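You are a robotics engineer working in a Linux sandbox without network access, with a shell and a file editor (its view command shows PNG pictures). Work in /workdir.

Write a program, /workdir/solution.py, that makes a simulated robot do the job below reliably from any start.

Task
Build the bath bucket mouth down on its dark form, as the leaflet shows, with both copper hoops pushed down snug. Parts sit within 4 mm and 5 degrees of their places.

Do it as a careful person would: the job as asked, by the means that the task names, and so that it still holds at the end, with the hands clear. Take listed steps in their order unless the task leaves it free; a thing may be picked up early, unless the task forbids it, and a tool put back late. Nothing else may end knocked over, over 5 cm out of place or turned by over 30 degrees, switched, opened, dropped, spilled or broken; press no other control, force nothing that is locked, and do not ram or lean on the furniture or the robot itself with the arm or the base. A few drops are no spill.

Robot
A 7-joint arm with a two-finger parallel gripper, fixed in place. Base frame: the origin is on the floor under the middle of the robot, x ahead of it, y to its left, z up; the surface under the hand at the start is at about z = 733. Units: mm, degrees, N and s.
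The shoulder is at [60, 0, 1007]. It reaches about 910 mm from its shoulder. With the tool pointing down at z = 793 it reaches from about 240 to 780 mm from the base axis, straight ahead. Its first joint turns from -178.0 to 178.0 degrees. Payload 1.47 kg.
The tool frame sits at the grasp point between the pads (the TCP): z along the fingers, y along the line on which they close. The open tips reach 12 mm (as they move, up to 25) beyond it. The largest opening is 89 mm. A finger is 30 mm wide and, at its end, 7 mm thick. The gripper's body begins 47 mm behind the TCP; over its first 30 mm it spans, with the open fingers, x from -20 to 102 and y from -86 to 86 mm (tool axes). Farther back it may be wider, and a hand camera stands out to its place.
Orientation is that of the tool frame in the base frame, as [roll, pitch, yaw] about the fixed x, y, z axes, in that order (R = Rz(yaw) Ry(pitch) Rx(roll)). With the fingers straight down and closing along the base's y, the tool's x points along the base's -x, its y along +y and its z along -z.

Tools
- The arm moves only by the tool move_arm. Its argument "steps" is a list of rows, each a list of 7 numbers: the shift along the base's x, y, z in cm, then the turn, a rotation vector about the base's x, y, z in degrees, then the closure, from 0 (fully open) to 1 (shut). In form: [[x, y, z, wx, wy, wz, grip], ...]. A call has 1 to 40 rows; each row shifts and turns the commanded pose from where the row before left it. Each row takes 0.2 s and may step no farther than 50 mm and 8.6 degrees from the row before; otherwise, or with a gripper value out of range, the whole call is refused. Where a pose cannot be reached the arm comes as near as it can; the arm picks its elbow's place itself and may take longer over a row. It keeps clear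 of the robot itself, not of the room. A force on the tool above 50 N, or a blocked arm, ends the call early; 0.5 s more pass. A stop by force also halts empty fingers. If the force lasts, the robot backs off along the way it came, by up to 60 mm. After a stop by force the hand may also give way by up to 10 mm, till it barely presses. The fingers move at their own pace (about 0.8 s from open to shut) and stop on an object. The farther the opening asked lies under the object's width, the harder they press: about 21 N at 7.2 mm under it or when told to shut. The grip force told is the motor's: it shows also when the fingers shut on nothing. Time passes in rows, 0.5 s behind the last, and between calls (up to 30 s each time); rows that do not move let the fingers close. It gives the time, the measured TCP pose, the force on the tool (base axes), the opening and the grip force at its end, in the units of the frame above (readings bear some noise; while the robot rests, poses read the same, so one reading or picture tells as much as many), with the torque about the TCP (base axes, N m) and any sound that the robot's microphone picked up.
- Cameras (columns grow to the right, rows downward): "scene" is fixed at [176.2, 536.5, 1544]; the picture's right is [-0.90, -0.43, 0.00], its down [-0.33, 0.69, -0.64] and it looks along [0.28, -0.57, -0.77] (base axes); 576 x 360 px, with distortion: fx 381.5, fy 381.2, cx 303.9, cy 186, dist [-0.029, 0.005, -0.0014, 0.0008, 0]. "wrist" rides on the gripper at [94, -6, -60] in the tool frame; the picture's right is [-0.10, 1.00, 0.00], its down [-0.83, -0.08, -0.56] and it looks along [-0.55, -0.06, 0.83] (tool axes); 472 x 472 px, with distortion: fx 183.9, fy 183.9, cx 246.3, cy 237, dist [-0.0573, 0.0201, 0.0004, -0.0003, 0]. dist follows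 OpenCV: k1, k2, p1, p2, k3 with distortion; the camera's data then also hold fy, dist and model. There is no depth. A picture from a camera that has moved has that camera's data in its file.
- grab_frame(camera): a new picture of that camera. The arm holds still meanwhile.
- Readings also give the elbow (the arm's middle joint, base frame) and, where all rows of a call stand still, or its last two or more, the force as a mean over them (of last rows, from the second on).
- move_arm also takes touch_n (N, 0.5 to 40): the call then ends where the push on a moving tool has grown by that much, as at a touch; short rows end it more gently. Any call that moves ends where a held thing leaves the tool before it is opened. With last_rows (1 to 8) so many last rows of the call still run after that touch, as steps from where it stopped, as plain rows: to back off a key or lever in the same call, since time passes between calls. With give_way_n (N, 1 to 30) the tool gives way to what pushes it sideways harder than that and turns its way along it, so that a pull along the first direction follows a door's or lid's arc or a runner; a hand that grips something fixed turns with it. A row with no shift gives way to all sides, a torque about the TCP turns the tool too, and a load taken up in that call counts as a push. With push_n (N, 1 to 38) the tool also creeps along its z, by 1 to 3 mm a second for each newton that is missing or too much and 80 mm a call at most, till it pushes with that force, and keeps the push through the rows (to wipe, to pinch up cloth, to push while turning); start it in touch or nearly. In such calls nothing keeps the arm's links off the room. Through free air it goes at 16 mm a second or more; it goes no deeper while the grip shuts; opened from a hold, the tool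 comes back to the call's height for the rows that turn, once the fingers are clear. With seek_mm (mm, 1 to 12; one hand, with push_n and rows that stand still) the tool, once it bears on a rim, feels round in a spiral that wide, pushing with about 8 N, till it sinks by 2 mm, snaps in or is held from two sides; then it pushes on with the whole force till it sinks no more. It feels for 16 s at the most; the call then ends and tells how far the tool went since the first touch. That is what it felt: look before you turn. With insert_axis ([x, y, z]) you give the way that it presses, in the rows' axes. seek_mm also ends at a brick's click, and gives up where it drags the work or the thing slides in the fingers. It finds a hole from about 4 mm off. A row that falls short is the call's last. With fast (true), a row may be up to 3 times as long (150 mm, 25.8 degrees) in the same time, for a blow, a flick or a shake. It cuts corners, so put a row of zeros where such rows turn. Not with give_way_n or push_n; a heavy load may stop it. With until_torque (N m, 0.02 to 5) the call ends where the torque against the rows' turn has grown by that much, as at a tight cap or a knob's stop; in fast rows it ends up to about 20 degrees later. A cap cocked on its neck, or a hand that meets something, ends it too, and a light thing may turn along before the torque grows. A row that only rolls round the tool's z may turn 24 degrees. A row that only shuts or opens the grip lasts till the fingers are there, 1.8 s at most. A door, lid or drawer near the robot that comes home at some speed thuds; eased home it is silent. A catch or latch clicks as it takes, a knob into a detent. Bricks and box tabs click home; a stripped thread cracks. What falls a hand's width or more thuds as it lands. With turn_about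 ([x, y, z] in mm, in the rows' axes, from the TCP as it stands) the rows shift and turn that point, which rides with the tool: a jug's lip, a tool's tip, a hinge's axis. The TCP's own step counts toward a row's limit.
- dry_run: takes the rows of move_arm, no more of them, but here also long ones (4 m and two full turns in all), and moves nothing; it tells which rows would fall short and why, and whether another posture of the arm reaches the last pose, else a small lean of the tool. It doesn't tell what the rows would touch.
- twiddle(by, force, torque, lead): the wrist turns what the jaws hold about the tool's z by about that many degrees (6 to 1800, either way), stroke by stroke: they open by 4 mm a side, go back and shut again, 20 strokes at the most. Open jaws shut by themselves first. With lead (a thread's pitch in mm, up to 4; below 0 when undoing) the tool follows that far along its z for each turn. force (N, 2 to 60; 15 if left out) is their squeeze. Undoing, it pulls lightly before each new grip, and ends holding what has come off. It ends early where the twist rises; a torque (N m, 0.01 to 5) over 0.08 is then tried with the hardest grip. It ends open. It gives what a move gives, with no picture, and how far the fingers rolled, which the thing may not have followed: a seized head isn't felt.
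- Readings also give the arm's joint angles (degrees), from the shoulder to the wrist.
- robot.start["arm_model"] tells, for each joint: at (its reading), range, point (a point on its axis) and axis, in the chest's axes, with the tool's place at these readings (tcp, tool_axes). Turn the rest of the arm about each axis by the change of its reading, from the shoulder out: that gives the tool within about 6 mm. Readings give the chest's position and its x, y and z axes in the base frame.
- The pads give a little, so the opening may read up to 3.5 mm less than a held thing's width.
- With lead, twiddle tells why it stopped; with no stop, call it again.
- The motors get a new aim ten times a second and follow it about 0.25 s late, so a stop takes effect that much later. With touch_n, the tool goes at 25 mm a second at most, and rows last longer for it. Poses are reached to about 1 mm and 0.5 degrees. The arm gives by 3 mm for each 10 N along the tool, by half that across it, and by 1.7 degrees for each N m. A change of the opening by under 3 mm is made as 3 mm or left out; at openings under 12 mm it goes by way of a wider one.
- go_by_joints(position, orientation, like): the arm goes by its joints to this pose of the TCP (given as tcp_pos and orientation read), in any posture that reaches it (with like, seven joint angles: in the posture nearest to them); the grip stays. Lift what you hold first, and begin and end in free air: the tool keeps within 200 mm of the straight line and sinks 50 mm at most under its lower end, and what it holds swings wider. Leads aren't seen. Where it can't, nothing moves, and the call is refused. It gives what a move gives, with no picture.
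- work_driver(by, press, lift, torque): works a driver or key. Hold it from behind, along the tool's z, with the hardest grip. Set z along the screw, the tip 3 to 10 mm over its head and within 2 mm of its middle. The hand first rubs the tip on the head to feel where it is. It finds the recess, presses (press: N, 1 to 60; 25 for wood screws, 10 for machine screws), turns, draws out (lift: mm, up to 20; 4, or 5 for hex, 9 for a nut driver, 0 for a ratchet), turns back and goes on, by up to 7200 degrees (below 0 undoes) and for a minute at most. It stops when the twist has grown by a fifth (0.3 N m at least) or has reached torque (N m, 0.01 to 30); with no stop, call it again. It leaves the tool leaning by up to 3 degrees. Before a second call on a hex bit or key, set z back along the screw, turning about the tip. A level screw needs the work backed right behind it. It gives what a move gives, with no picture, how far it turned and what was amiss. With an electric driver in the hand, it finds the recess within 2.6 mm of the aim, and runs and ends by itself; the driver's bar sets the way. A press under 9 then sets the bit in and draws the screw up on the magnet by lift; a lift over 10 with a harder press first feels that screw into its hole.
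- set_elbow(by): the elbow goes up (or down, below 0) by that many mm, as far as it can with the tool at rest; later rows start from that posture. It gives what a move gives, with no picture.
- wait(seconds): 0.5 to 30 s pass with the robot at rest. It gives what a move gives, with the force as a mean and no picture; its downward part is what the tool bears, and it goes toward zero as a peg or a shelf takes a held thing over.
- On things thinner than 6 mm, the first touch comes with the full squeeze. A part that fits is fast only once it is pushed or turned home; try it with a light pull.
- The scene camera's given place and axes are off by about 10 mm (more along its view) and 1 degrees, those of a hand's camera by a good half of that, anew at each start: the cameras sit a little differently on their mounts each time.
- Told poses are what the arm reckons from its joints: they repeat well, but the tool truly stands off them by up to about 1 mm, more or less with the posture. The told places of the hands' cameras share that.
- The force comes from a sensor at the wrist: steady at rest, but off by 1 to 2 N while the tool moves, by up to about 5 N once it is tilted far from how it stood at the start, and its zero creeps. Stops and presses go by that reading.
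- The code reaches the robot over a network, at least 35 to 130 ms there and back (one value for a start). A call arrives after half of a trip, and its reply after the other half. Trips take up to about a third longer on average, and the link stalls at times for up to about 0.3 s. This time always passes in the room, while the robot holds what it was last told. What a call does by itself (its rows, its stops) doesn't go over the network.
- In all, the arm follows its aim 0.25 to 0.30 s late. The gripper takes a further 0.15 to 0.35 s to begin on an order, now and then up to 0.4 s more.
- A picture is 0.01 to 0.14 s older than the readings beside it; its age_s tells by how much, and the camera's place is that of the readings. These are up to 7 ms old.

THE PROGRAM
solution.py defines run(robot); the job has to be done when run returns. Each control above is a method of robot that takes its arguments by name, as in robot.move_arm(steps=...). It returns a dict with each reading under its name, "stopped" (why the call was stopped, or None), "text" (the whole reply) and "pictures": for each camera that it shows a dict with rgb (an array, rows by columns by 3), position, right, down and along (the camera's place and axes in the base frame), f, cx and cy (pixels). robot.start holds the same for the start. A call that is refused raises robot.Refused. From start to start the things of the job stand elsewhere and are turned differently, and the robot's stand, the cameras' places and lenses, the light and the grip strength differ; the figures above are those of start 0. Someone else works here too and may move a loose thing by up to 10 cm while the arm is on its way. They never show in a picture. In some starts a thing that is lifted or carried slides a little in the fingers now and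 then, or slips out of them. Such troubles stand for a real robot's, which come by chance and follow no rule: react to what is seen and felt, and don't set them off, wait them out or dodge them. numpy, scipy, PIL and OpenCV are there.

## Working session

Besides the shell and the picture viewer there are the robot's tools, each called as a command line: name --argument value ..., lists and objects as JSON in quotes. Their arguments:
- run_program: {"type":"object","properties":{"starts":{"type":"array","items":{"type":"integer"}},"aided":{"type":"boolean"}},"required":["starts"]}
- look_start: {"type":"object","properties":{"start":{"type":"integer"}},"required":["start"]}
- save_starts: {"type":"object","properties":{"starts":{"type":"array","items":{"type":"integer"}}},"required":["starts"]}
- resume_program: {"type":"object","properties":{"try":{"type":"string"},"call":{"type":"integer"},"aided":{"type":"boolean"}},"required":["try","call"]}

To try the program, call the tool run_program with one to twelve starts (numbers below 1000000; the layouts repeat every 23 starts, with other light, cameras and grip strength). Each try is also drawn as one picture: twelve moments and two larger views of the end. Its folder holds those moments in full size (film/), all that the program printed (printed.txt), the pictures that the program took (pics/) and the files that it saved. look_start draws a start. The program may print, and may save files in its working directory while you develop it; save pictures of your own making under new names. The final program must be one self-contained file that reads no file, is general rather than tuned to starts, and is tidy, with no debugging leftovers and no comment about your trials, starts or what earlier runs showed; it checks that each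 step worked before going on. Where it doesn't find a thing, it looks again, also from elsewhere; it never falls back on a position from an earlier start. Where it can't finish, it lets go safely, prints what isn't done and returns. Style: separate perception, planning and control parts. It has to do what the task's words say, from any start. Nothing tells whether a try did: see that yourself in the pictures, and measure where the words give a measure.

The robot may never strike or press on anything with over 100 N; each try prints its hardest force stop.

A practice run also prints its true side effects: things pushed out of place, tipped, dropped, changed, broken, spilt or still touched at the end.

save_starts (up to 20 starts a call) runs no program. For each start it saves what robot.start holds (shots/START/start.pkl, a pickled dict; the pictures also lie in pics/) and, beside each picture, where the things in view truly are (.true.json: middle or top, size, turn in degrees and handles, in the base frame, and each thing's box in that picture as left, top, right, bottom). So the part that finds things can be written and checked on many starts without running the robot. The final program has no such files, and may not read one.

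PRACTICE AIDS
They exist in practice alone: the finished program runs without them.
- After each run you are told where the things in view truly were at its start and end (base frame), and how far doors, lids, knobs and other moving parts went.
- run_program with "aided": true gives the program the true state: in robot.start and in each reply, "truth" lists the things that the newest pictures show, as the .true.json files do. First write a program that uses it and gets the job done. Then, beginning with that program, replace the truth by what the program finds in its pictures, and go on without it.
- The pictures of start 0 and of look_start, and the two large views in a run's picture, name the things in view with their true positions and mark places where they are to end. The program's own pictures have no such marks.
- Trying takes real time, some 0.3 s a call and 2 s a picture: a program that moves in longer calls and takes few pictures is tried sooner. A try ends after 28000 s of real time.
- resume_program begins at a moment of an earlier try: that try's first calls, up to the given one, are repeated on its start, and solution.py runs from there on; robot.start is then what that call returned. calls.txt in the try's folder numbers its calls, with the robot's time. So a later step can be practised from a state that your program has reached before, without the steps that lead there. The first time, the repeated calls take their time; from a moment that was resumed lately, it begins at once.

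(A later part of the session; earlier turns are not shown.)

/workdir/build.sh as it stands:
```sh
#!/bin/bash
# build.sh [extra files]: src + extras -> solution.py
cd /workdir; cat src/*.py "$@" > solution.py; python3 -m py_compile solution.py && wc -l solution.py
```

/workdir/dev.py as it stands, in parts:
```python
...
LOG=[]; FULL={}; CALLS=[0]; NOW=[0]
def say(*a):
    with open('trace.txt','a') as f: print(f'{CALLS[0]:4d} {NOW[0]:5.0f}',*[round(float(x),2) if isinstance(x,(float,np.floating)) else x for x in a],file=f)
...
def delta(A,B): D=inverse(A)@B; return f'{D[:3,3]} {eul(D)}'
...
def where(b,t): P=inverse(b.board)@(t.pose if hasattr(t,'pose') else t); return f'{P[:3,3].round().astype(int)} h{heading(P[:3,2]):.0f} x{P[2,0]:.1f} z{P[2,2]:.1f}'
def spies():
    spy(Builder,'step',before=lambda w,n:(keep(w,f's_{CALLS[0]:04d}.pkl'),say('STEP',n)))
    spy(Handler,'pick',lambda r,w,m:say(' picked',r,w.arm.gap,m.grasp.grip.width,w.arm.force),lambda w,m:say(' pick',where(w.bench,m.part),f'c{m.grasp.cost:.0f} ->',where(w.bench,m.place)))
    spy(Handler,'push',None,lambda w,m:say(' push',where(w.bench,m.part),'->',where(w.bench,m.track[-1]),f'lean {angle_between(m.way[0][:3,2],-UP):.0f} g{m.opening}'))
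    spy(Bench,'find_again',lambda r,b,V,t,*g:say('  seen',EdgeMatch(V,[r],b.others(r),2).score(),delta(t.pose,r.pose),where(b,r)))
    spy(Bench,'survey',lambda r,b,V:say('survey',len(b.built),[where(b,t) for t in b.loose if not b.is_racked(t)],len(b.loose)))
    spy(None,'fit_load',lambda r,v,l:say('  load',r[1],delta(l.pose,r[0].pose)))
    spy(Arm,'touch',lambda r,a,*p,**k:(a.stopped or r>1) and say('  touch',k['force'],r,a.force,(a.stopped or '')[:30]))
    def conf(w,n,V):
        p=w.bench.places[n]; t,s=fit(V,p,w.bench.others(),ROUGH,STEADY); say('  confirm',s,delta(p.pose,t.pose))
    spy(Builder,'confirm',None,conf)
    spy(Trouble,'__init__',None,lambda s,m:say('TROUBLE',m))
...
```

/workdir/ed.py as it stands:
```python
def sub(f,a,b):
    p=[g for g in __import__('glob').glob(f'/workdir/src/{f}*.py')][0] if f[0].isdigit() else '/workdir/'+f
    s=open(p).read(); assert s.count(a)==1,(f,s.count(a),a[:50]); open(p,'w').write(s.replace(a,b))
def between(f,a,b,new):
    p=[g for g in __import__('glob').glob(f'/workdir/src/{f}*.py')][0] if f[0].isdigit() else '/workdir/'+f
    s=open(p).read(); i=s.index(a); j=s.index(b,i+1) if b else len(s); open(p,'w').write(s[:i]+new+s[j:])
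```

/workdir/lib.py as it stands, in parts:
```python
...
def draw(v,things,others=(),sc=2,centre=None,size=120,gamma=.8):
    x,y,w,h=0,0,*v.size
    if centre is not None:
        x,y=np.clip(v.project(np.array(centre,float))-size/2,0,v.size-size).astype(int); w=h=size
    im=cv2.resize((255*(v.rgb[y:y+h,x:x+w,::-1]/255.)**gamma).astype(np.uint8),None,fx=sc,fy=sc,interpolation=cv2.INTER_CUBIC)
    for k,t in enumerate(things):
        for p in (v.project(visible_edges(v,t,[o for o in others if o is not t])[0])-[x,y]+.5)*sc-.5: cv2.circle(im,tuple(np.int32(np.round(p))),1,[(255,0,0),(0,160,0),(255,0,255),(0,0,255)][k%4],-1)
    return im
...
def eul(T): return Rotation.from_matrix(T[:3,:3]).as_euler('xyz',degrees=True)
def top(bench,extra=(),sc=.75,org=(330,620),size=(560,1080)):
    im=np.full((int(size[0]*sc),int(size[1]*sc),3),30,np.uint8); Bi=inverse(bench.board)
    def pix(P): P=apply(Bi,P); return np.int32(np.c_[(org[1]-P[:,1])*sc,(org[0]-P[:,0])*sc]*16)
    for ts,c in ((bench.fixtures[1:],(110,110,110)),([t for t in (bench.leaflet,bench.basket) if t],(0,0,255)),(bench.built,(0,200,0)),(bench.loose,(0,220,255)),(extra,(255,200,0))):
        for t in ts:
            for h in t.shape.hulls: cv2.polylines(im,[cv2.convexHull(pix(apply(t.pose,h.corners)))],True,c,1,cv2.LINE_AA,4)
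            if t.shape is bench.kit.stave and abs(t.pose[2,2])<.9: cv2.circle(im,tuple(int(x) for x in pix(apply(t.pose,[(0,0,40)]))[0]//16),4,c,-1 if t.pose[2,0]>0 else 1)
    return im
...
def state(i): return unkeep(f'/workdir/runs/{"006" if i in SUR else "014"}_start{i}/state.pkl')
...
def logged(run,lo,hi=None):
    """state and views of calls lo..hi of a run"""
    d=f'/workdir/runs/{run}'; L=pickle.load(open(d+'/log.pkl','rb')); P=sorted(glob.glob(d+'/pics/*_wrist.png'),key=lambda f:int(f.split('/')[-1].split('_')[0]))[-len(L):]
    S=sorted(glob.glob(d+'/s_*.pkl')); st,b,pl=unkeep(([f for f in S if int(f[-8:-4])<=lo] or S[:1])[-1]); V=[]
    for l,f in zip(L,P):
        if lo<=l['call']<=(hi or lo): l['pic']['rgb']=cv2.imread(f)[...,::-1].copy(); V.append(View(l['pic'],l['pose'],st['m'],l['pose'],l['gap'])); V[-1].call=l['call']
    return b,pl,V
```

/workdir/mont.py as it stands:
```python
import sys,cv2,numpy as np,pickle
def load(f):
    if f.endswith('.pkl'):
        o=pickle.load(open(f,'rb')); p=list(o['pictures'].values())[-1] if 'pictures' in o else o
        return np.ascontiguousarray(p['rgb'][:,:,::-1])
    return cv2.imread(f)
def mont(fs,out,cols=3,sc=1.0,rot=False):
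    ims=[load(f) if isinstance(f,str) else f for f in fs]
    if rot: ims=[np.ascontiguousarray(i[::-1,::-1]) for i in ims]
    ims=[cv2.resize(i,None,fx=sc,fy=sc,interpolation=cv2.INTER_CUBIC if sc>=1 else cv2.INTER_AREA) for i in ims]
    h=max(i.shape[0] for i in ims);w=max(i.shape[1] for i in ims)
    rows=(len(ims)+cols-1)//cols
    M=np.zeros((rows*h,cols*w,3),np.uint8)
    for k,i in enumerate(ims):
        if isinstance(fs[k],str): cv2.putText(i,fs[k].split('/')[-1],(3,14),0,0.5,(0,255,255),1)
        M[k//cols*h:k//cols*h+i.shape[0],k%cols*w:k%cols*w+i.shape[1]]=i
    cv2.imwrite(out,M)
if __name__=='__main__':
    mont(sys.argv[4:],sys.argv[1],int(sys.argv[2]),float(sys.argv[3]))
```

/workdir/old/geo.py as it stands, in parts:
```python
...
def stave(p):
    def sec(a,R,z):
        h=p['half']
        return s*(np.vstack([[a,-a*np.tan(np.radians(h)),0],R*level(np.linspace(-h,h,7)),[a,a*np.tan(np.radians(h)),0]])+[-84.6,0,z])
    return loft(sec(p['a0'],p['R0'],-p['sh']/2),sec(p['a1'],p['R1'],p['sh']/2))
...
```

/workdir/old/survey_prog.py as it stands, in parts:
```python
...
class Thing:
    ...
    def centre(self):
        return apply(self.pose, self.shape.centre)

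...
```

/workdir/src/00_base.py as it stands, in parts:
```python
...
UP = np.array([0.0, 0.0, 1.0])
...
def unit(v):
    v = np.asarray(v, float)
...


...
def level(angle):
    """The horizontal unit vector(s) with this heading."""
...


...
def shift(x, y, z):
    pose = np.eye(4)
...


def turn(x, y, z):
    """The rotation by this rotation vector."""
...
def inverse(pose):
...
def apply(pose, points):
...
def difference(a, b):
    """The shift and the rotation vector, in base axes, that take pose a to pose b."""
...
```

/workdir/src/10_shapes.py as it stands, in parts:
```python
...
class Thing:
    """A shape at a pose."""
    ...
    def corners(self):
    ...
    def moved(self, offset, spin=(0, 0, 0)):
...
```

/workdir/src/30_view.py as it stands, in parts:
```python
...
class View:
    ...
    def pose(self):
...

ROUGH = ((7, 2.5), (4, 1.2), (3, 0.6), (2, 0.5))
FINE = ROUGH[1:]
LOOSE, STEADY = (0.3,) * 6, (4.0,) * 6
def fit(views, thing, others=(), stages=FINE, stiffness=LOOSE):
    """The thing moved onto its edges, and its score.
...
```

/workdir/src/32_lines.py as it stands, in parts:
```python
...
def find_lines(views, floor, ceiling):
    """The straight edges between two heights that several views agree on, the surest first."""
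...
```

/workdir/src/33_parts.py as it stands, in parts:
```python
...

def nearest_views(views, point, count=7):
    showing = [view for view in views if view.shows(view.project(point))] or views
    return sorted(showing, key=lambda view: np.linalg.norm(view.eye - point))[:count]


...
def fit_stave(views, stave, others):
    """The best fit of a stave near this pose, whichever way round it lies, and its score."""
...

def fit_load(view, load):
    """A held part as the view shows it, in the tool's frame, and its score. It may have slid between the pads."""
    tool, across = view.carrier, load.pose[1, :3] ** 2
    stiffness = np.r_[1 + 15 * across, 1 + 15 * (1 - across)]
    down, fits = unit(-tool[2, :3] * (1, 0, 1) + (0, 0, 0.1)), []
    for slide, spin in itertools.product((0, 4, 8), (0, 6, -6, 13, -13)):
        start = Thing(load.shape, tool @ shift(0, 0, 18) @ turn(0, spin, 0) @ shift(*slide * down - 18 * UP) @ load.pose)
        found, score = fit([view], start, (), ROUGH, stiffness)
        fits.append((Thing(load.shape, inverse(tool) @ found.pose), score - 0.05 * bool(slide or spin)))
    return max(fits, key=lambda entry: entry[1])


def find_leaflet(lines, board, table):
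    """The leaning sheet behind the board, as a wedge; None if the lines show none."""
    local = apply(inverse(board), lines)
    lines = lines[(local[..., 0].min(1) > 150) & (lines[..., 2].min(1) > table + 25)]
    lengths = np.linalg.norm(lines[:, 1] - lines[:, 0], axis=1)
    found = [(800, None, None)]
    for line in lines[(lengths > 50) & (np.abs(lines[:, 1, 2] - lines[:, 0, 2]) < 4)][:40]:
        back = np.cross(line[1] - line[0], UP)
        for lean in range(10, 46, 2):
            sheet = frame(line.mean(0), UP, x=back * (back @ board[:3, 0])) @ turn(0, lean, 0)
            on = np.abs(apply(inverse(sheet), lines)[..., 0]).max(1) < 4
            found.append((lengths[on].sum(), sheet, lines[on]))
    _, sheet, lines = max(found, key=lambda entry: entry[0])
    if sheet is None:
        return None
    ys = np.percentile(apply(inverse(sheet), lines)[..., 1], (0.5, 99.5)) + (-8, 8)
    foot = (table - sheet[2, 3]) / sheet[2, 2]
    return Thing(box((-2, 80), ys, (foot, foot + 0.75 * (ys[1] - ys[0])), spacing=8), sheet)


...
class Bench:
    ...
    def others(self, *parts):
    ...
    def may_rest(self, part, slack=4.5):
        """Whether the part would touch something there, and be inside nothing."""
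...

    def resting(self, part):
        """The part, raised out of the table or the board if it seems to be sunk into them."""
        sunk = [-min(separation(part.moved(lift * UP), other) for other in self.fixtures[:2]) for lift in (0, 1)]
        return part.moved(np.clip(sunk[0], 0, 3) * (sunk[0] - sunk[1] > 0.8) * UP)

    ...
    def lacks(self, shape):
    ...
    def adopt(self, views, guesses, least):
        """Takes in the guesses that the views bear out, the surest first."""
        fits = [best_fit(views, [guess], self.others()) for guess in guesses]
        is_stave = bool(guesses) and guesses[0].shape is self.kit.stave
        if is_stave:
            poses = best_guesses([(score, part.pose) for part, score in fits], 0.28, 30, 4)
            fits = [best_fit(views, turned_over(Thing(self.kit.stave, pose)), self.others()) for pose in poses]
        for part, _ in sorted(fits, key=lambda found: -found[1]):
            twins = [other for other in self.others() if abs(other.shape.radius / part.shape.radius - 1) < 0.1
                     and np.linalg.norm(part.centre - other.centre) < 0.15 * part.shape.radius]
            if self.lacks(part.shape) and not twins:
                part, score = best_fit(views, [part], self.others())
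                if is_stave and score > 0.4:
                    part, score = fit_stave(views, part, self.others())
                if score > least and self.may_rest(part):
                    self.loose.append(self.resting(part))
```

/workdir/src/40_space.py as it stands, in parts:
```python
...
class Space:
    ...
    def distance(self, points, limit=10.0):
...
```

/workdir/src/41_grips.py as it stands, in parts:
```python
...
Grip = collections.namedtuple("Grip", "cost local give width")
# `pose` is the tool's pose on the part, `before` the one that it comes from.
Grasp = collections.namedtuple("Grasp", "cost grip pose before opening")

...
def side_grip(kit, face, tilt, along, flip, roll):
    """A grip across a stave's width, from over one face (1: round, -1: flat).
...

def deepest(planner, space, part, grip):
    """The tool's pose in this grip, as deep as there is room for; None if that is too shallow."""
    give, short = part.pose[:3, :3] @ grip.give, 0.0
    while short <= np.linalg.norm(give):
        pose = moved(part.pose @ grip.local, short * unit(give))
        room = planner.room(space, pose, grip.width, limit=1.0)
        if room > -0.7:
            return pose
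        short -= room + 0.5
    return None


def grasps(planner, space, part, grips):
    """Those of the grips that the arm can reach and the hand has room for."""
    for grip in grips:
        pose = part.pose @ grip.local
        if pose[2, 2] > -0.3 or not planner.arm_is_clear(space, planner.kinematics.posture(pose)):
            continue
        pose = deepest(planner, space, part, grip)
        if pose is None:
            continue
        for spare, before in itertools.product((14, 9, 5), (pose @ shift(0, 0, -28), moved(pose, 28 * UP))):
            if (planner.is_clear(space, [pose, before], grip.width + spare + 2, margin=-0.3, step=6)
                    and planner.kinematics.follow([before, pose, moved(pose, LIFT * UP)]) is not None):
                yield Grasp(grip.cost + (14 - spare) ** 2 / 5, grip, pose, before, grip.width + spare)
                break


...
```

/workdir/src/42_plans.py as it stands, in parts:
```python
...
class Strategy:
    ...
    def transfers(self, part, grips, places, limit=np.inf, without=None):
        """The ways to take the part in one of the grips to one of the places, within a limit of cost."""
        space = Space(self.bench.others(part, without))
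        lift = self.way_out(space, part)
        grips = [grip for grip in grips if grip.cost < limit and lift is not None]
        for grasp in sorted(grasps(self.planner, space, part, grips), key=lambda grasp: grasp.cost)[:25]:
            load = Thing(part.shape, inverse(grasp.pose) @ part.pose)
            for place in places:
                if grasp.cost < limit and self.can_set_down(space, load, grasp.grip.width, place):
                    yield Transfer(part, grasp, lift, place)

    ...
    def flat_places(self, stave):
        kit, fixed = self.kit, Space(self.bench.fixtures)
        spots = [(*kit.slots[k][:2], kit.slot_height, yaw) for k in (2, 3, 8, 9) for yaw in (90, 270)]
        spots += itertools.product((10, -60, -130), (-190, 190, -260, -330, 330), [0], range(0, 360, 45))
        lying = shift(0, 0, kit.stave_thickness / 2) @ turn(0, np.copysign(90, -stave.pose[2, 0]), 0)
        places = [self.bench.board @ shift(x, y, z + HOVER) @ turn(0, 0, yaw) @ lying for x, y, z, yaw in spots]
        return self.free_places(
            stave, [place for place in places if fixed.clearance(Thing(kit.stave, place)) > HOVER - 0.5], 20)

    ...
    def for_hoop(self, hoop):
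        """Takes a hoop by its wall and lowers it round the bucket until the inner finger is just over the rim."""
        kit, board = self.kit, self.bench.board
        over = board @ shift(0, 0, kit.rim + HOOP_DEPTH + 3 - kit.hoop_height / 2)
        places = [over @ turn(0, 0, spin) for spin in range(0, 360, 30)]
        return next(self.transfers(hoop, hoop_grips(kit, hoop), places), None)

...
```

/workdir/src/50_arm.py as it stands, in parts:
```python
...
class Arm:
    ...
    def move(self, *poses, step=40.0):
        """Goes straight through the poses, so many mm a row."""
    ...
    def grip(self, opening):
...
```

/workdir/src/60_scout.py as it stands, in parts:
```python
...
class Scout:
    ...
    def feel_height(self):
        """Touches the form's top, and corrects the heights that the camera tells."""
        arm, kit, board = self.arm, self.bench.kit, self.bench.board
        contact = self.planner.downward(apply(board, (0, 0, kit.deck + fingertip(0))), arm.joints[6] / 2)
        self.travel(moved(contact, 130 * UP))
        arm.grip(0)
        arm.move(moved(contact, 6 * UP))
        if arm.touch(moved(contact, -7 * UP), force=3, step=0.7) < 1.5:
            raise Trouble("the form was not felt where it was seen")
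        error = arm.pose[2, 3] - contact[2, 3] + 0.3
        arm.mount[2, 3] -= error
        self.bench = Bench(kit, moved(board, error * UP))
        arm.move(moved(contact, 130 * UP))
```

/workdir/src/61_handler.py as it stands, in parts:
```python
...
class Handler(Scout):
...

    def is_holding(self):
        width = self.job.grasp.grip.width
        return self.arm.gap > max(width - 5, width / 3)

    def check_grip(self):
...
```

View /workdir/v/p.png

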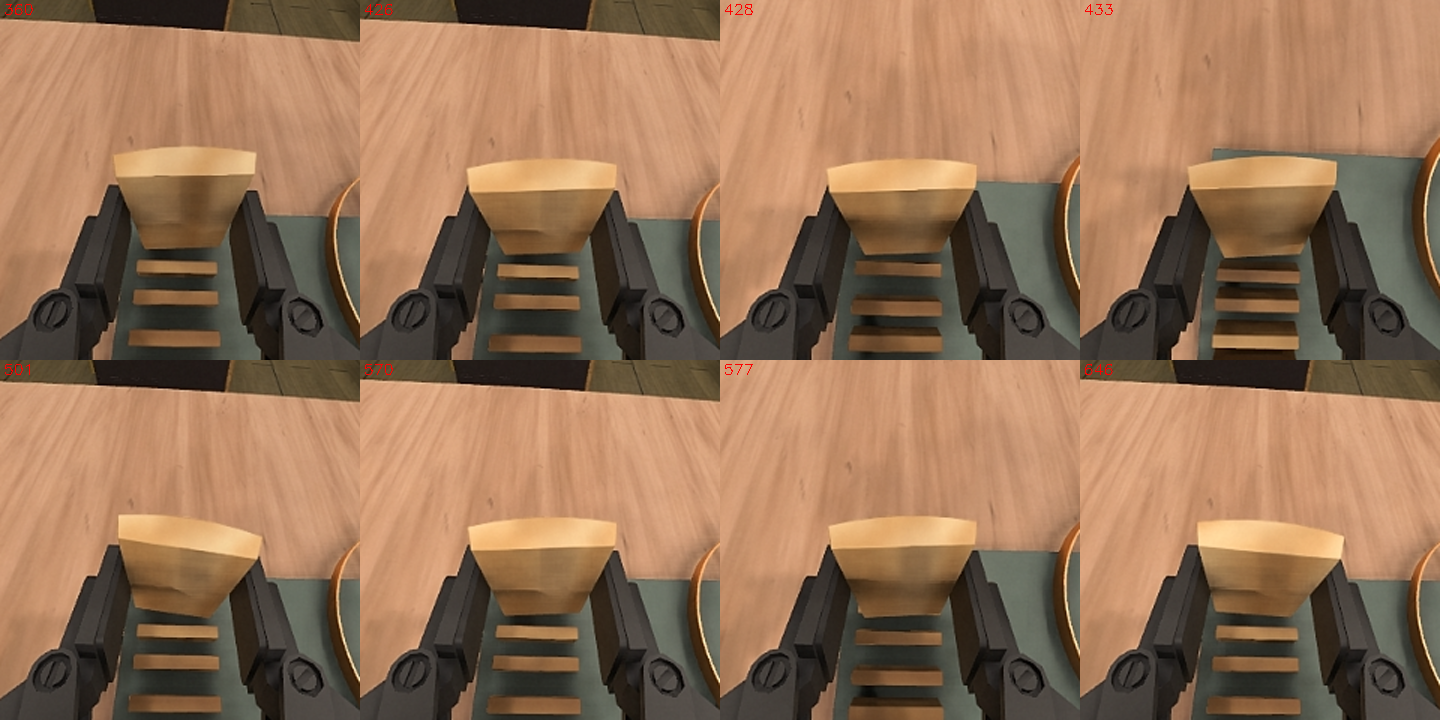

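```bash
cd /workdir && sed -n 1,58p src/30_view.py; cat > t4.py <<'E'
from lib import *
ims=[]; rng=np.random.default_rng(0)
for c in (360,426,501,646):
    b,pl,V=logged('027_start2',c); v=V[0]; kit=b.kit
    for flip in (1,-1):
        g=side_grip(kit,-1,22,18,flip,0); L=inverse(shift(-3.5,0,0)@g.local)
        if (v.carrier@L)[2,2]>.9: break
    T=Thing(kit.stave,v.carrier@L); best=[]
    for k in range(60):
        s=Thing(kit.stave,T.pose@shift(0,0,18)@turn(0,*rng.normal(0,(4,8)))@shift(*rng.normal(0,(3,.5,4)))@shift(0,0,-18))
        best.append(fit([v],s,(),ROUGH,(1,8,1,8,1,1)))
    best.sort(key=lambda x:-x[1])
    for t,s in best[:30:6]: print(c,round(s,2),delta(T.pose,t.pose))
    ims.append(draw(v,[T,best[0][0]],sc=3,centre=apply(T.pose,(0,0,20)),size=124))
cv2.imwrite('v/p.png',np.hstack(ims))
E
python t4.py
```

```text
# ======================================================================================
# Perception: pictures, and shapes fitted to their edges
# ======================================================================================


def sample(image, pixels):
    """The image's values at these pixels, however they are arranged."""
    flat = pixels.reshape(-1, 2)
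    table = np.zeros((len(flat) // 512 + 1, 512, 2), np.float32)
    table.reshape(-1, 2)[:len(flat)] = flat
    values = cv2.remap(image, table, None, cv2.INTER_LINEAR, borderMode=cv2.BORDER_REPLICATE)
    return values.reshape(-1, *image.shape[2:])[:len(flat)].reshape(pixels.shape[:-1] + image.shape[2:])


class View:
    """A picture with its camera, which sits at `mount` on the `carrier`.

    All pictures of one camera share the same mount array, so a calibration corrects them all.
    """

    def __init__(self, picture, carrier, mount, tool, gap):
        self.rgb, self.carrier, self.mount = picture["rgb"], carrier, mount
        self.focal = np.array([picture["f"], picture.get("fy", picture["f"])])
        self.middle = np.array([picture["cx"], picture["cy"]])
        self.lens = np.array(picture.get("dist", np.zeros(5)), float)
        self.size = np.array(self.rgb.shape[1::-1])
        opponents = np.float32([[0.33, 0.34, 0.33], [1, -1, 0], [0.4, 0.4, -0.8]])
        self.colour = cv2.GaussianBlur(self.rgb.astype(np.float32) @ opponents.T, (0, 0), 0.6)
        self.free = np.ones(self.rgb.shape[:2], np.uint8)
        for ranges in hand_boxes(gap):
            corners = apply(tool, list(itertools.product(*ranges)))
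            cv2.fillConvexPoly(self.free, cv2.convexHull(np.int32(self.project(corners))), 0)
        self.free = cv2.erode(self.free, np.ones((9, 9), np.uint8), borderValue=0)

    @property
    def pose(self):
        return self.carrier @ self.mount

    @property
    def eye(self):
        return self.pose[:3, 3]

    def project(self, points):
        x, y, depth = np.moveaxis(apply(inverse(self.pose), points), -1, 0)
        depth = np.maximum(depth, 0.4 * np.sqrt(x * x + y * y) + 1e-6)
        x, y = x / depth, y / depth
        k1, k2, p1, p2, k3 = self.lens
        r = np.minimum(x * x + y * y, 1.2 * ((self.size / 2 / self.focal) ** 2).sum())
        gain = 1 + r * (k1 + r * (k2 + r * k3)) + 2 * (p1 * y + p2 * x)
        return self.middle + self.focal * np.stack([x * gain + p2 * r, y * gain + p1 * r], -1)

    def rays(self, pixels):
        plain = (np.reshape(pixels, (-1, 1, 2)) - self.middle) / self.focal
        plain = cv2.undistortPointsIter(plain, np.eye(3), self.lens, None, None, (3, 30, 1e-6))[:, 0]
        return (unit(np.c_[plain, np.ones(len(plain))]) @ self.pose[:3, :3].T).reshape(*np.shape(pixels)[:-1], 3)

    def shows(self, pixels):
        at = np.clip(pixels + 0.5, 0, self.size - 1).astype(int)
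360 0.79 [ 1.4 -0.4 -2. ] [-0.2  0.6  3.6]
360 0.63 [ 0.9  0.1 -0.3] [-0.2  0.1  2.5]
360 0.47 [-0.9 -0.4  4.2] [ 0.  -0.6  2.1]
360 0.43 [ -3.9  -0.1 -12.7] [-0.   1.  -1.4]
360 0.29 [-5.7 -1.  -2.4] [0.7 9.1 7.8]
426 0.76 [-2.7  0.2 -0.9] [-0.3 -0.4  3.9]
426 0.49 [-1.4  0.5 -5.1] [-0.   0.3  2.8]
426 0.32 [ 1.8  0.1 -0.7] [-0.   4.8  3.3]
426 0.24 [7.  0.4 3.9] [-0.  -3.2  1.7]
426 0.2 [-3.2  0.5  3.6] [-0.3  0.9 -6. ]
501 0.78 [-2.3  0.9 -1.3] [ 0.2 -0.1 -5.7]
501 0.57 [-1.6 -0.5 -3.9] [ 0.1  0.3 -8. ]
501 0.36 [-3.  -0.2  1.4] [ 0.  -0.6 -2.4]
501 0.28 [-0.7  0.3  7.2] [ 0.   3.3 -3.2]
501 0.23 [ 1.6 -0.4  1.3] [-0.1  4.6 -1.5]
646 0.74 [-3.   0.  -2.2] [ 0.1 -0.2 -2.7]
646 0.65 [ 5.4 -0.5 -5.3] [ 0.3 -7.8 -2.6]
646 0.51 [-2.5 -0.3 -3.5] [ 0.   0.  -0.5]
646 0.33 [ 1.2  0.7 -0.9] [ 0.   4.9 -0.7]
646 0.27 [-2.1  0.3  2.8] [ 0.1  1.8 -2.4]
```

View /workdir/v/p.png

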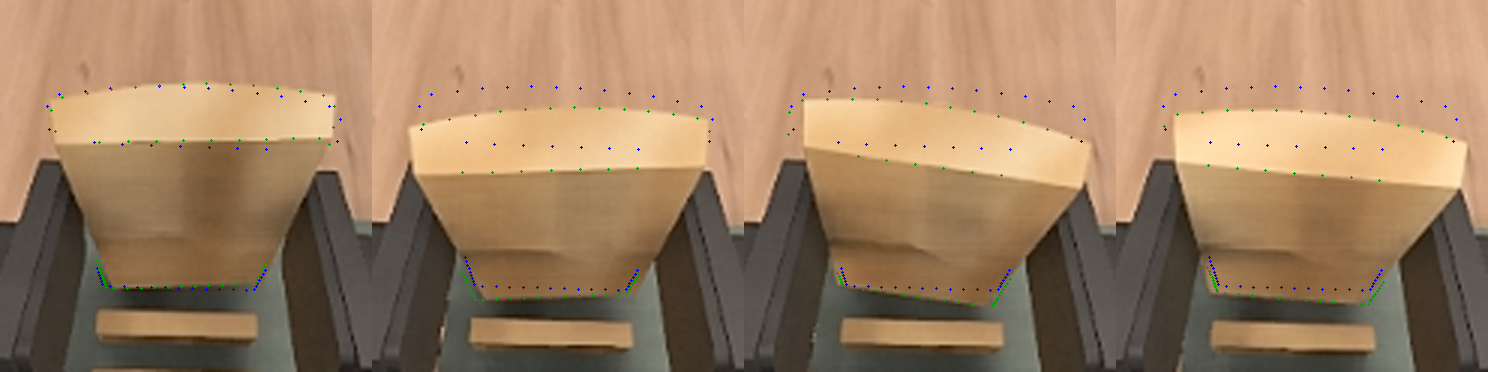

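```bash
cd /workdir && cat > t4.py <<'E'
from lib import *
cases=[]
for c in (360,426,428,433,501,570,577,646):
    b,pl,V=logged('027_start2',c); v=V[0]; kit=b.kit
    for flip in (1,-1):
        g=side_grip(kit,-1,22,18,flip,0); L=inverse(shift(-3.5,0,0)@g.local)
        if (v.carrier@L)[2,2]>.9: break
    cases.append((v,Thing(kit.stave,v.carrier@L)))
for st in (ROUGH,((14,4),)+ROUGH,((14,6),(10,4))+ROUGH,((20,8),(14,5))+ROUGH,((14,6),(10,4),(7,2.5))+ROUGH):
  for stiff in ((1,8,1,8,1,1),(.3,4,.3,4,1,.3)):
    rng=np.random.default_rng(0); out=[]; t0=time.time()
    for v,T in cases:
        S=np.array([fit([v],Thing(kit.stave,T.pose@shift(0,0,18)@turn(0,*rng.normal(0,(3,4)))@shift(*rng.normal(0,(2,.5,2)))@shift(0,0,-18)),(),st,stiff)[1] for k in range(40)])
        out.append(f'{S.max():.2f}:{(S>S.max()-.06).sum():2d}')
    print(len(st),st[0],stiff[0],*out,round((time.time()-t0)/320,4))
E
python t4.py
```

```text
4 (7, 2.5) 1 0.79: 5 0.73: 6 0.75: 4 0.81: 4 0.76: 8 0.76: 4 0.77: 4 0.76: 5 0.0031
4 (7, 2.5) 0.3 0.83:29 0.77:17 0.77: 8 0.83:12 0.78:23 0.78:14 0.80:12 0.80:10 0.003
5 (14, 4) 1 0.80: 4 0.73: 7 0.75:10 0.81: 6 0.79: 4 0.76: 8 0.77: 8 0.79: 6 0.0039
5 (14, 4) 0.3 0.83:24 0.77:22 0.77:27 0.83:23 0.81:20 0.78:21 0.80:29 0.82:13 0.004
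6 (14, 6) 1 0.79: 5 0.75: 8 0.75:11 0.81: 5 0.79: 4 0.76:10 0.77:10 0.78: 8 0.0046
6 (14, 6) 0.3 0.83:27 0.77:27 0.77:29 0.83:22 0.81:20 0.79:25 0.80:32 0.82:18 0.0046
6 (20, 8) 1 0.72: 4 0.73: 4 0.77: 6 0.80: 3 0.79: 1 0.76: 9 0.77: 6 0.78: 4 0.0047
6 (20, 8) 0.3 0.77: 2 0.76: 4 0.77:32 0.83:21 0.81: 3 0.78:14 0.80:22 0.82: 4 0.0047
7 (14, 6) 1 0.80: 5 0.75: 8 0.75:11 0.81: 6 0.79: 4 0.76: 9 0.77:10 0.79: 6 0.0051
7 (14, 6) 0.3 0.83:27 0.77:27 0.77:30 0.83:23 0.81:20 0.79:25 0.80:32 0.82:19 0.0052
```

```bash
cd /workdir && python - <<'E'
from ed import *
between('33','def fit_load','def find_leaflet','''def fit_load(view, load):
    """A held part as the view shows it, in the tool's frame, and its score. It may have slid between the pads."""
    tool, across, chance = view.carrier, load.pose[1, :3] ** 2, np.random.default_rng(0)
    stiffness = 0.3 + 8 * np.r_[across, 1 - across[:2], across[0]]
    down, pads, fits = unit(-tool[2, :3] * (1, 0, 1) + (0, 0, 0.1)), shift(0, 0, 18), []
    for size in np.linspace(0, 1, 50):
        slide = size * (chance.uniform(0, 12) * down + chance.normal(0, (3, 0, 3)))
        start = tool @ shift(*slide) @ pads @ turn(0, size * chance.normal(0, 10), 0) @ inverse(pads) @ load.pose
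        found, score = fit([view], Thing(load.shape, start), (), WIDE if len(fits) % 2 else ROUGH, stiffness)
        pose = inverse(tool) @ found.pose
        change = sum(map(np.linalg.norm, difference(load.pose, pose)))
        fits.append((Thing(load.shape, pose), score - min(0.01 * change, 0.08)))
    return max(fits, key=lambda entry: entry[1])


''')
sub('30','''ROUGH = ((7, 2.5), (4, 1.2), (3, 0.6), (2, 0.5))
FINE = ROUGH[1:]''','''WIDE = ((14, 4), (7, 2.5), (4, 1.2), (3, 0.6), (2, 0.5))
ROUGH, FINE = WIDE[1:], WIDE[2:]''')
sub('42','HOOP_DEPTH + 3 -','HOOP_DEPTH + 4 -')
sub('dev.py',"lambda r,v,l:say('  load',r[1],delta(l.pose,r[0].pose)))","lambda r,v,l:(LOG[-1].update(load=l.pose,radius=l.shape.radius),say('  load',r[1],delta(l.pose,r[0].pose))))")
E
cat > t4.py <<'E'
from lib import *
b,pl,V=logged('027_start1',1,56); print(len(V)); kit=b.kit
p=np.array([729,289,728.]); print(apply(inverse(b.board),p))
d,b0,_=state(1); t=min(b0.loose,key=lambda t:np.linalg.norm(t.centre-p)); print(where(b,t))
f,s=fit_stave(V,t,b.others()); print(s,where(b,f),b.may_rest(f),[ (round(x.distance(f.centre[None])[0],1)) for x in (b.leaflet,b.basket) if x])
cv2.imwrite('v/p.png',np.vstack([np.hstack([draw(v,[f],b.others(),2,p,105) for v in nearest_views(V,p)])[:,:1440],np.hstack([top(b,[f],sc=2/3),top(b0,[f],sc=2/3)])]))
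E
python t4.py
```

```text
17
[197.1 315.7  -3.6]
[197 316  -3] h-135 x-1.0 z-0.0
0.5483006781530813 [198 317  -3] h-135 x-1.0 z-0.0 False [np.float64(-13.2), np.float64(30.0)]Traceback (most recent call last):
  File "/workdir/t4.py", line 6, in <module>
    cv2.imwrite('v/p.png',np.vstack([np.hstack([draw(v,[f],b.others(),2,p,105) for v in nearest_views(V,p)])[:,:1440],np.hstack([top(b,[f],sc=2/3),top(b0,[f],sc=2/3)])]))
                          ~~~~~~~~~^^^^^^^^^^^^^^^^^^^^^^^^^^^^^^^^^^^^^^^^^^^^^^^^^^^^^^^^^^^^^^^^^^^^^^^^^^^^^^^^^^^^^^^^^^^^^^^^^^^^^^^^^^^^^^^^^^^^^^^^^^^^^^^^^^^^^^
    return _nx.concatenate(arrs, 0, dtype=dtype, casting=casting)
           ~~~~~~~~~~~~~~~^^^^^^^^^^^^^^^^^^^^^^^^^^^^^^^^^^^^^^^
ValueError: all the input array dimensions except for the concatenation axis must match exactly, but along dimension 1, the array at index 0 has size 1260 and the array at index 1 has size 1440
```

```bash
cd /workdir && cat > t4.py <<'E'
from lib import *
b,pl,V=logged('027_start1',1,56); kit=b.kit
d,b0,_=state(1)
lines,scores=find_lines(V,b.table_height-5,b.table_height+185)
for x in (b,b0): print(where(b,x.leaflet),eul(inverse(b.board)@x.leaflet.pose),x.leaflet.shape.corners.min(0),x.leaflet.shape.corners.max(0))
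L=apply(inverse(b.board),lines); k=(L[...,0].min(1)>150)&(L[...,2].min(1)>17); n=np.linalg.norm(L[:,1]-L[:,0],axis=1)
for l,s in zip(L[k&(n>60)][:14],scores[k&(n>60)]): print(l.ravel().round(),round(s,2))
cv2.imwrite('v/p.png',np.hstack([top(b,sc=.5),top(b0,sc=.5),cv2.resize(draw(nearest_views(V,b0.leaflet.centre)[3],[b.leaflet,b0.leaflet],sc=1),(280,280))]))
E
python t4.py
```

```text
[ 245 -125   82] h2 x-0.5 z0.9 [-0.  30.   1.5] [  -2.   -92.8 -104.5] [ 80.  641.1 445.9]
[240 156  83] h1 x-0.5 z0.9 [-0.  30.   1.5] [  -2.  -386.1 -104.6] [ 80.   68.2 236.1]
[274. 104. 141. 242. 103.  85.] 0.41
[279. 104. 150. 243. 103.  88.] 0.4
[243. 107.  86. 274. 107. 141.] 0.4
[243. 107.  87. 280. 107. 151.] 0.38
[239. 113.  83. 239. 208.  81.] 0.35
[240.  93.  83. 239. 210.  81.] 0.34
[242.  29.  82. 238. 201.  83.] 0.31
[245.   1.  85. 277.   1. 142.] 0.31
[239. 209.  87. 242. 108.  86.] 0.31
[243.   4.  82. 238. 209.  83.] 0.31
[276.  -2. 143. 245.  -3.  88.] 0.3
[239.  63.  86. 237. 206.  85.] 0.3
[247.  66.  77. 246. 159.  76.] 0.29
[ 246. -157.   81.  244.  -92.   82.] 0.27Traceback (most recent call last):
  File "/workdir/t4.py", line 8, in <module>
    cv2.imwrite('v/p.png',np.hstack([top(b,sc=.5),top(b0,sc=.5),cv2.resize(draw(nearest_views(V,b0.leaflet.centre)[3],[b.leaflet,b0.leaflet],sc=1),(280,280))]))
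                                                                                ~~~~~~~~~~~~~~~~~~~~~~~~~~~~~~~~~~^^^
IndexError: list index out of range
```

View /workdir/v/p.png

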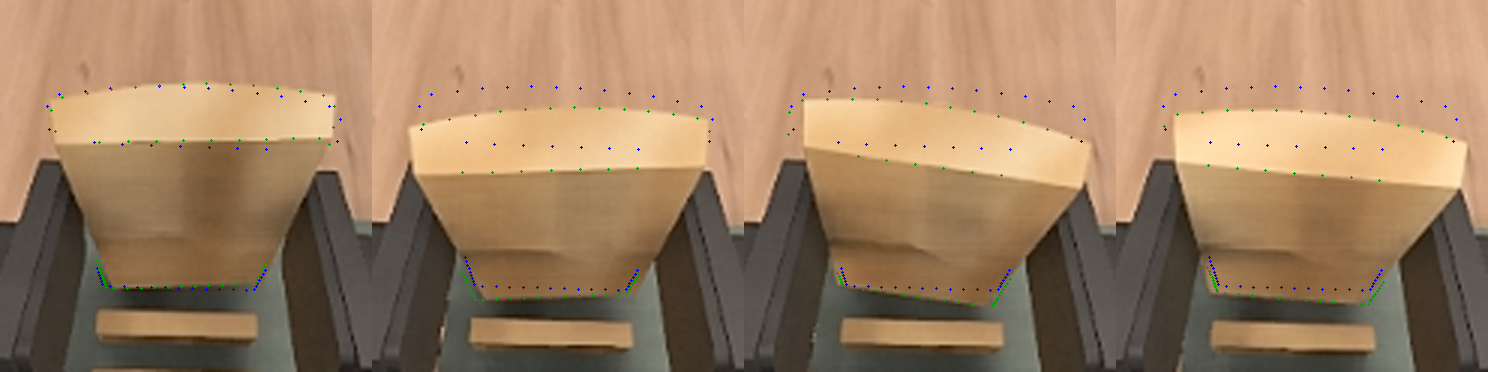

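```bash
cd /workdir && cat > t4.py <<'E'
from lib import *
for i in range(23):
    d,b,_=state(i); c=apply(inverse(b.board),b.leaflet.corners); print(i,round(b.kit.scale,3),np.ptp(b.leaflet.shape.corners[:,1]).round(),c[:,1].min().round(),c[:,1].max().round(),c[:,0].min().round(),eul(inverse(b.board)@b.leaflet.pose).round()[1:],end=' | ')
E
python t4.py
```

```text
0 0.989 416.0 -218.0 220.0 174.0 [30. -6.] | 1 1.01 454.0 -232.0 228.0 184.0 [30.  1.] | 2 1.014 446.0 -277.0 209.0 163.0 [30. 12.] | 3 0.971 416.0 -262.0 182.0 179.0 [30. -8.] | 4 1.042 421.0 -292.0 132.0 171.0 [30.  1.] | 5 0.992 395.0 -164.0 238.0 190.0 [30. -2.] | 6 0.978 408.0 -251.0 162.0 166.0 [30.  1.] | 7 0.987 382.0 -182.0 216.0 194.0 [30.  5.] | 8 1.051 423.0 -278.0 176.0 171.0 [28. 10.] | 9 0.976 367.0 -213.0 169.0 191.0 [28. -5.] | 10 1.039 440.0 -276.0 178.0 185.0 [30.  4.] | 11 1.044 450.0 -320.0 152.0 174.0 [30.  6.] | 12 1.033 446.0 -353.0 106.0 169.0 [30. -3.] | 13 1.004 395.0 -312.0 116.0 162.0 [30. 10.] | 14 0.992 393.0 -226.0 203.0 168.0 [30. 12.] | 15 0.978 400.0 -243.0 175.0 181.0 [30. -5.] | 16 1.028 447.0 -263.0 196.0 187.0 [30. -3.] | 17 0.97 440.0 -214.0 252.0 177.0 [30.  7.] | 18 0.977 399.0 -187.0 240.0 164.0 [30.  8.] | 19 1.047 440.0 -242.0 210.0 167.0 [30.  3.] | 20 1.013 469.0 -350.0 125.0 159.0 [30. -2.] | 21 0.974 422.0 -258.0 167.0 163.0 [30.  1.] | 22 1.036 441.0 -285.0 162.0 163.0 [30.  1.] | 
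```

```bash
cd /workdir && cat src/31_board.py && python - <<'E'
from ed import *
sub('33','''    ys = np.percentile(apply(inverse(sheet), lines)[..., 1], (0.5, 99.5)) + (-8, 8)
''','''    ends = apply(inverse(sheet), lines)[..., 1].ravel()
    ends = max((ends[(ends >= first) & (ends < first + LEAFLET_WIDTH)] for first in ends), key=len)
    ys = np.percentile(ends, (0.5, 99.5)) + (-8, 8)
''')
sub('33','''

def nearest_views''','''
LEAFLET_WIDTH = 440.0


def nearest_views''')
sub('33','''                if score > least and self.may_rest(part):''','''                if score > least and self.may_rest(part) and not (is_stave and self.is_inside_others(part)):''')
sub('33','''    def resting(''','''    def is_inside_others(self, stave):
        core = apply(stave.pose, list(itertools.product([0], (-15, 0, 15), range(-42, 43, 14))))
        return sum((other.distance(core) < 0).sum() for other in self.others(stave)) > 1

    def resting(''')
between('41','def deepest','def grasps','''def deepest(planner, space, part, grip):
    """The tool's pose in this grip, as deep as there is room for, and by how much room is lacking.

    The pose is None if that is too shallow.
    """
    give, short = part.pose[:3, :3] @ grip.give, 0.0
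    while short <= np.linalg.norm(give):
        pose = moved(part.pose @ grip.local, short * unit(give))
        room = planner.room(space, pose, grip.width, limit=1.5)
        if room > -0.7:
            return pose, short + 1.5 - room
        short -= room + 0.5
    return None, short


''')
sub('41','        pose = deepest(','        pose, cramp = deepest(')
sub('41','/ 5, grip, pose, before','/ 5, cramp, grip, pose, before')
sub('41','"cost grip pose before opening"','"cost cramp grip pose before opening"')
sub('41',"the one that it comes from.","the one that it comes from, `cramp` the room that it lacks.")
sub('42','''        for grasp in sorted(grasps(self.planner, space, part, grips), key=lambda grasp: grasp.cost)[:25]:
''','''        found = [grasp for grasp in grasps(self.planner, space, part, grips) if grasp.cost < limit]
        for grasp in sorted(found, key=lambda grasp: grasp.cost + 3 * grasp.cramp)[:25]:
''')
sub('42','if grasp.cost < limit and self.can_set_down','if self.can_set_down')
between('42','        spots = [(*kit.slots','        spots +=','''        spots = [(*(kit.slots[k] + 15 * level(yaw))[:2], kit.slot_height, yaw)
                 for k in (2, 8, 3, 9, 1, 7, 4, 10) for yaw in (180, 0)]
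''')
sub('42','''turn(0, np.copysign(90, -stave.pose[2, 0]), 0)''','''turn(0, 90, 0) @ turn(0, 0, 180 * (stave.pose[2, 0] > 0))''')
sub('61','''        arm.grip(0)
        self.check_grip()
        if arm''','''        self.close_on(move.grasp)
        if arm''')
sub('61','''    def is_holding''','''    def close_on(self, grasp):
        """Shuts the fingers; again a little higher if they catch on the support, or lower if they miss."""
        arm = self.arm
        arm.grip(0)
        for height in (1.2, 2.4):
            if arm.gap > grasp.grip.width + 3.5:
                arm.grip(grasp.opening)
                arm.move(moved(grasp.pose, height * UP))
                arm.grip(0)
        self.check_grip()

    def is_holding''')
sub('61',', or lower if they miss','')
E
./build.sh dev.py; timeout 500 python t.py 1 2 5 12 2>&1 | cut -c1-200 | tail -n 30
```

```text
# ======================================================================================
# Perception: the board
# ======================================================================================


def board_colours(view):
    """Masks of what looks like the cool board, the light table and the dark form."""
    red, green, blue = np.log(cv2.blur(view.rgb, (3, 3)).astype(np.float32) + 8).transpose(2, 0, 1)
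    warmth, shade = red - (green + blue) / 2, np.percentile(red, 90) - red
    light, dim = shade < 0.35, (shade > 0.35) & (shade < 1.4)
    cool = warmth < np.percentile(warmth[dim], 3) + 0.13
    return dim & cool, light & ~cool, ~light & ~cool


def find_board(views, height):
    """The board's rough pose, its racks away from the robot."""
    cell = 10.0
    kit = Kit(1.0)
    axis = np.arange(-120, 121) * cell
    grid = np.stack([*np.meshgrid(axis, axis), np.full((len(axis),) * 2, height)], -1)
    maps = np.zeros((3, *grid.shape[:2]), np.float32)
    for view in views:
        for layer, mask, lift in zip(maps, board_colours(view), (0, 0, kit.deck)):
            pixels = view.project(grid + lift * UP)
            layer += (sample(mask.astype(np.float32), pixels) - 0.4) * view.shows(pixels) / len(views)
    patch = grid[73:-73, 73:-73] - (height + 1) * UP
    radius = np.hypot(patch[..., 0], patch[..., 1])
    in_reach = np.hypot(grid[..., 0], grid[..., 1]) < 800
    found = []
    for yaw in np.arange(0, 360, 2.5):
        outside = kit.board.hulls[0].distance(apply(turn(0, 0, -yaw), patch))
        masks = (outside < 0) & (radius > 112), (outside > 0) & (outside < 40), 3.0 * (radius < 80)
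        score = sum(cv2.filter2D(layer, -1, np.float32(mask), borderType=cv2.BORDER_CONSTANT)
                    for layer, mask in zip(maps, masks)) * in_reach * (grid @ level(yaw) > 0)
        at = np.unravel_index(score.argmax(), score.shape)
        found.append((score[at] / sum(mask.sum() for mask in masks), yaw, at))
    _, yaw, at = max(found)
    return shift(*grid[at]) @ turn(0, 0, yaw)


def calibrate(views, board):
    """Fits the board's pose, the kit's scale and, in place, the camera's mount to the views."""
    kit, mount = Kit(1.0), views[0].mount
    for reach, spread in ((20, 8), (14, 5), (9, 3), (6, 1.8), (4, 1), (3, 0.6), (2, 0.45), (2, 0.45)):
        things = kit.fixtures(board)[:2 if spread > 1 else None]
        match = EdgeMatch(views, things, things[1:2], reach)
        if spread > 2:
            match.strengths *= match.strengths > 0.6 * match.strengths[:, :1]
        jacobian = np.zeros((len(match.points), 11))
        jacobian[:, :4] = match.rigid_motion(board[:3, 3])[:, [0, 1, 2, 5]]
        jacobian[:, 4] = ((match.points - board[:3, 3]) * match.gains).sum(1) / 100
        for number, view in enumerate(views):
            own = match.numbers == number
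            jacobian[own, 5:] = -match.rigid_motion(view.eye)[own] @ np.kron(np.eye(2), view.pose[:3, :3])
        change = match.solve(jacobian, spread, np.diag([1] * 5 + [3] * 3 + [100] * 3) * spread)
        board = moved(board, change[:3], change[3] * UP)
        kit = Kit(kit.scale * (1 + change[4] / 100))
        mount[:] = mount @ shift(*change[5:8]) @ turn(*change[8:])
    return kit, board, match.score()


1976 solution.py
multiprocessing.pool.RemoteTraceback: 
"""
Traceback (most recent call last):
  File "/workdir/t.py", line 16, in one
    im=top(b,sc=.6,size=(500,500)); cv2.putText(im,str(i),(5,20),0,.6,(255,255,255))
  File "/workdir/lib.py", line 29, in top
    for h in t.shape.hulls: cv2.polylines(im,[cv2.convexHull(pix(apply(t.pose,h.corners)))],True,c,1,cv2.LINE_AA,4)
             ^^^^^^^
AttributeError: 'int' object has no attribute 'shape'
"""

The above exception was the direct cause of the following exception:

Traceback (most recent call last):
  File "/workdir/t.py", line 20, in <module>
    for r,im in Pool(2).imap(one,[int(a) for a in sys.argv[1:]] or range(23)): print(r,flush=True); ims+=[im] if im is not None else []
                ~~~~~~~~~~~~^^^^^^^^^^^^^^^^^^^^^^^^^^^^^^^^^^^^^^^^^^^^^^^^^
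AttributeError: 'int' object has no attribute 'shape'
```

```bash
cd /workdir && cat t.py; sed -i 's/(bench.built,(0,200,0))/(bench.built.values(),(0,200,0))/' lib.py
```

```text
from lib import *
def desc(m):
    L=m.grasp.grip.local
    return f'{"u" if m.part.pose[2,0]>0 else "d"} {m.grasp.cost:.0f}'+(m.grasp.cost>15)*f' b{-np.degrees(np.arcsin(L[2,2])):.0f} r{np.degrees(np.arcsin(L[1,2])):.0f} o{m.grasp.opening-m.grasp.grip.width:.0f}'
def one(i):
    d,b,pl=state(i); kit=b.kit; t0=time.time(); out=[]; S=Strategy(pl,b)
    m=S.for_bottom(b.loose_of(kit.bottom)[0]); out.append(f'B{heading(-(inverse(b.board)@m.place)[:3,0]):.0f}' if m else 'NOBOTTOM')
    b.loose=[t for t in b.loose if t.shape is not kit.bottom]; b.built={0:b.places['the bottom']}
    b.loose=[b.resting(t) for t in b.loose]
    while len(out)<30 and (m:=S.next_for_seat(seat:=b.board@kit.seat(len(b.built)-1))):
        b.loose.remove(m.part)
        if isinstance(m,Push): b.loose.append(b.settled(Thing(kit.stave,m.track[-1]))); S.pushed_from.append(m.part); D=difference(m.part.pose,m.track[-1]); out.append(f'PUSH[{np.linalg.norm(D[0]):.0f} {D[1][2]:.0f} l{angle_between(m.way[1][:3,2],-UP):.0f} g{m.opening}]')
        elif m.place is seat: b.built[len(b.built)]=Thing(kit.stave,m.place); out.append(f'{m.grasp.cost:.0f}')
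        else: flat=m.place[2,2]<.5; b.loose.append(Thing(kit.stave,m.place).moved(-HOVER*UP*flat)); out.append(f'{"F" if flat else "S"}[{desc(m)}]')
    left=[(apply(inverse(b.board),t.centre).round().astype(int).tolist(),round(np.linalg.norm((t.centre-pl.kinematics.shoulder)[:2])),round(wrap(heading(t.pose[:3,2])-pl.kinematics.bearing(t.centre))),S.way_out(Space(b.others(t)),t) is not None) for t in b.loose_of(kit.stave)]
    im=top(b,sc=.6,size=(500,500)); cv2.putText(im,str(i),(5,20),0,.6,(255,255,255))
    return f'{i} {time.time()-t0:.0f}s '+''.join('.' if o=='0' else o+' ' for o in out)+(f' LEFT {left}' if left else ''),im if left else None
from multiprocessing import Pool
ims=[]
for r,im in Pool(2).imap(one,[int(a) for a in sys.argv[1:]] or range(23)): print(r,flush=True); ims+=[im] if im is not None else []
if ims: mont(ims,'v/a.png',5)
```

```bash
cd /workdir && timeout 570 python t.py 2>&1 | cut -c1-220 | tail -n 30
```

```text
0 22s B-90 ....F[u 20 b-35 r0 o9] ..S[u 8] .S[d 8] .S[u 8] .S[d 8] .F[u 0] S[u 8] .
1 5s B-60 ........S[u 8] .S[d 8] .S[d 8] .F[d 10] S[d 10] .
2 3s B60 ........S[u 8] .S[d 8] .S[d 8] .F[d 0] S[d 10] .
3 6s B60 ..........S[d 8] .PUSH[60 0 l10 g0] F[d 8] S[d 10] .
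4 16s B-60 ..........PUSH[32 -15 l20 g0] PUSH[10 11 l48 g0]  LEFT [([-8, 487, -3], 761, 63, True), ([214, 355, -3], 844, -26, True)]
5 5s B-60 ..........F[d 0] S[d 10] .F[d 24 b-24 r-4 o14] S[d 10] 10 
6 179s B60 ........S[u 8] F[d 22 b0 r-4 o14] .S[d 10] .S[d 8] .F[d 17 b24 r0 o9] S[d 10] .
7 8s B-60 ........S[d 10] .S[d 13] .F[d 19 b-14 r-4 o14] S[d 10] .PUSH[32 16 l34 g44] S[d 10] .
8 3s B60 .........S[u 8] .S[d 13] .F[d 3] S[d 8] .
9 5s B-90 .........S[u 8] .F[d 3] S[d 10] .F[d 8] S[d 10] .
10 38s B-60 ......10 ...PUSH[30 -33 l34 g44] PUSH[47 -23 l20 g0] S[u 13] .PUSH[78 39 l20 g0] PUSH[48 55 l34 g0]  LEFT [([207, 340, -3], 818, -33, True)]
11 7s B-60 ........S[d 6] .F[u 3] S[u 12] .F[u 3] S[u 6] .F[d 11] S[d 8] .
12 4s B60 ...........PUSH[47 23 l20 g0] S[d 11] .
13 10s B60 ........F[u 8] S[u 8] 10 F[d 8] S[d 8] .F[u 3] S[u 8] 10 F[d 7] S[d 8] .
14 3s B60 .........S[u 8] .S[u 8] .F[d 0] S[d 10] .
15 4s B60 ..........S[d 8] .F[u 6] S[u 12] .
16 4s B-60 ........S[u 8] .S[d 13] .F[d 8] S[d 8] .F[u 5] S[u 8] .
17 6s B-60 ..........F[d 5] S[d 10] .PUSH[100 0 l27 g0] S[d 10] .
18 19s B-60 ...10 .....F[d 6] S[d 10] .F[d 26 b-35 r4 o14] S[d 15] .PUSH[40 -0 l20 g0] PUSH[20 -23 l48 g44] F[d 9] S[d 15] .
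19 4s B60 ..........S[d 12] .F[d 0] S[d 10] .
20 11s B-60 F[u 24 b-55 r0 o9] ........S[d 8] .S[u 6] .F[d 0] S[d 10] .PUSH[78 40 l34 g0] F[u 11] S[u 6] .
21 9s B-60 .......10 ..F[u 0] S[u 8] 10  LEFT [([196, 289, -3], 791, -13, True)]
22 10s B60 .........S[u 8] 10 S[d 10] 10 PUSH[16 -8 l10 g0] S[d 22 b14 r-4 o14] 10 
```

```bash
cd /workdir && python - <<'E'
from ed import *
sub('42','''for yaw in (180, 0)]
''','''for yaw in (180, 0)]
        spots += [(*kit.slots[k][:2], kit.slot_height, yaw) for k in (2, 3, 8, 9) for yaw in (90, 270)]
''')
E
timeout 570 python t.py 4 10 21 2>&1 | cut -c1-220 | tail -n 30; ./build.sh dev.py
```

```text
4 7s B-60 ..........F[u 28 b-45 r0 o5] S[u 8] .PUSH[32 -15 l20 g0] F[u 7] S[u 8] .
10 34s B-60 ......10 ...PUSH[30 -33 l34 g44] PUSH[47 -23 l20 g0] S[u 13] .PUSH[78 39 l20 g0] PUSH[48 55 l34 g0] F[u 7] S[u 8] .
21 5s B-60 .......10 ..F[u 0] S[u 8] 10 F[d 8] S[d 12] .
1977 solution.py
```

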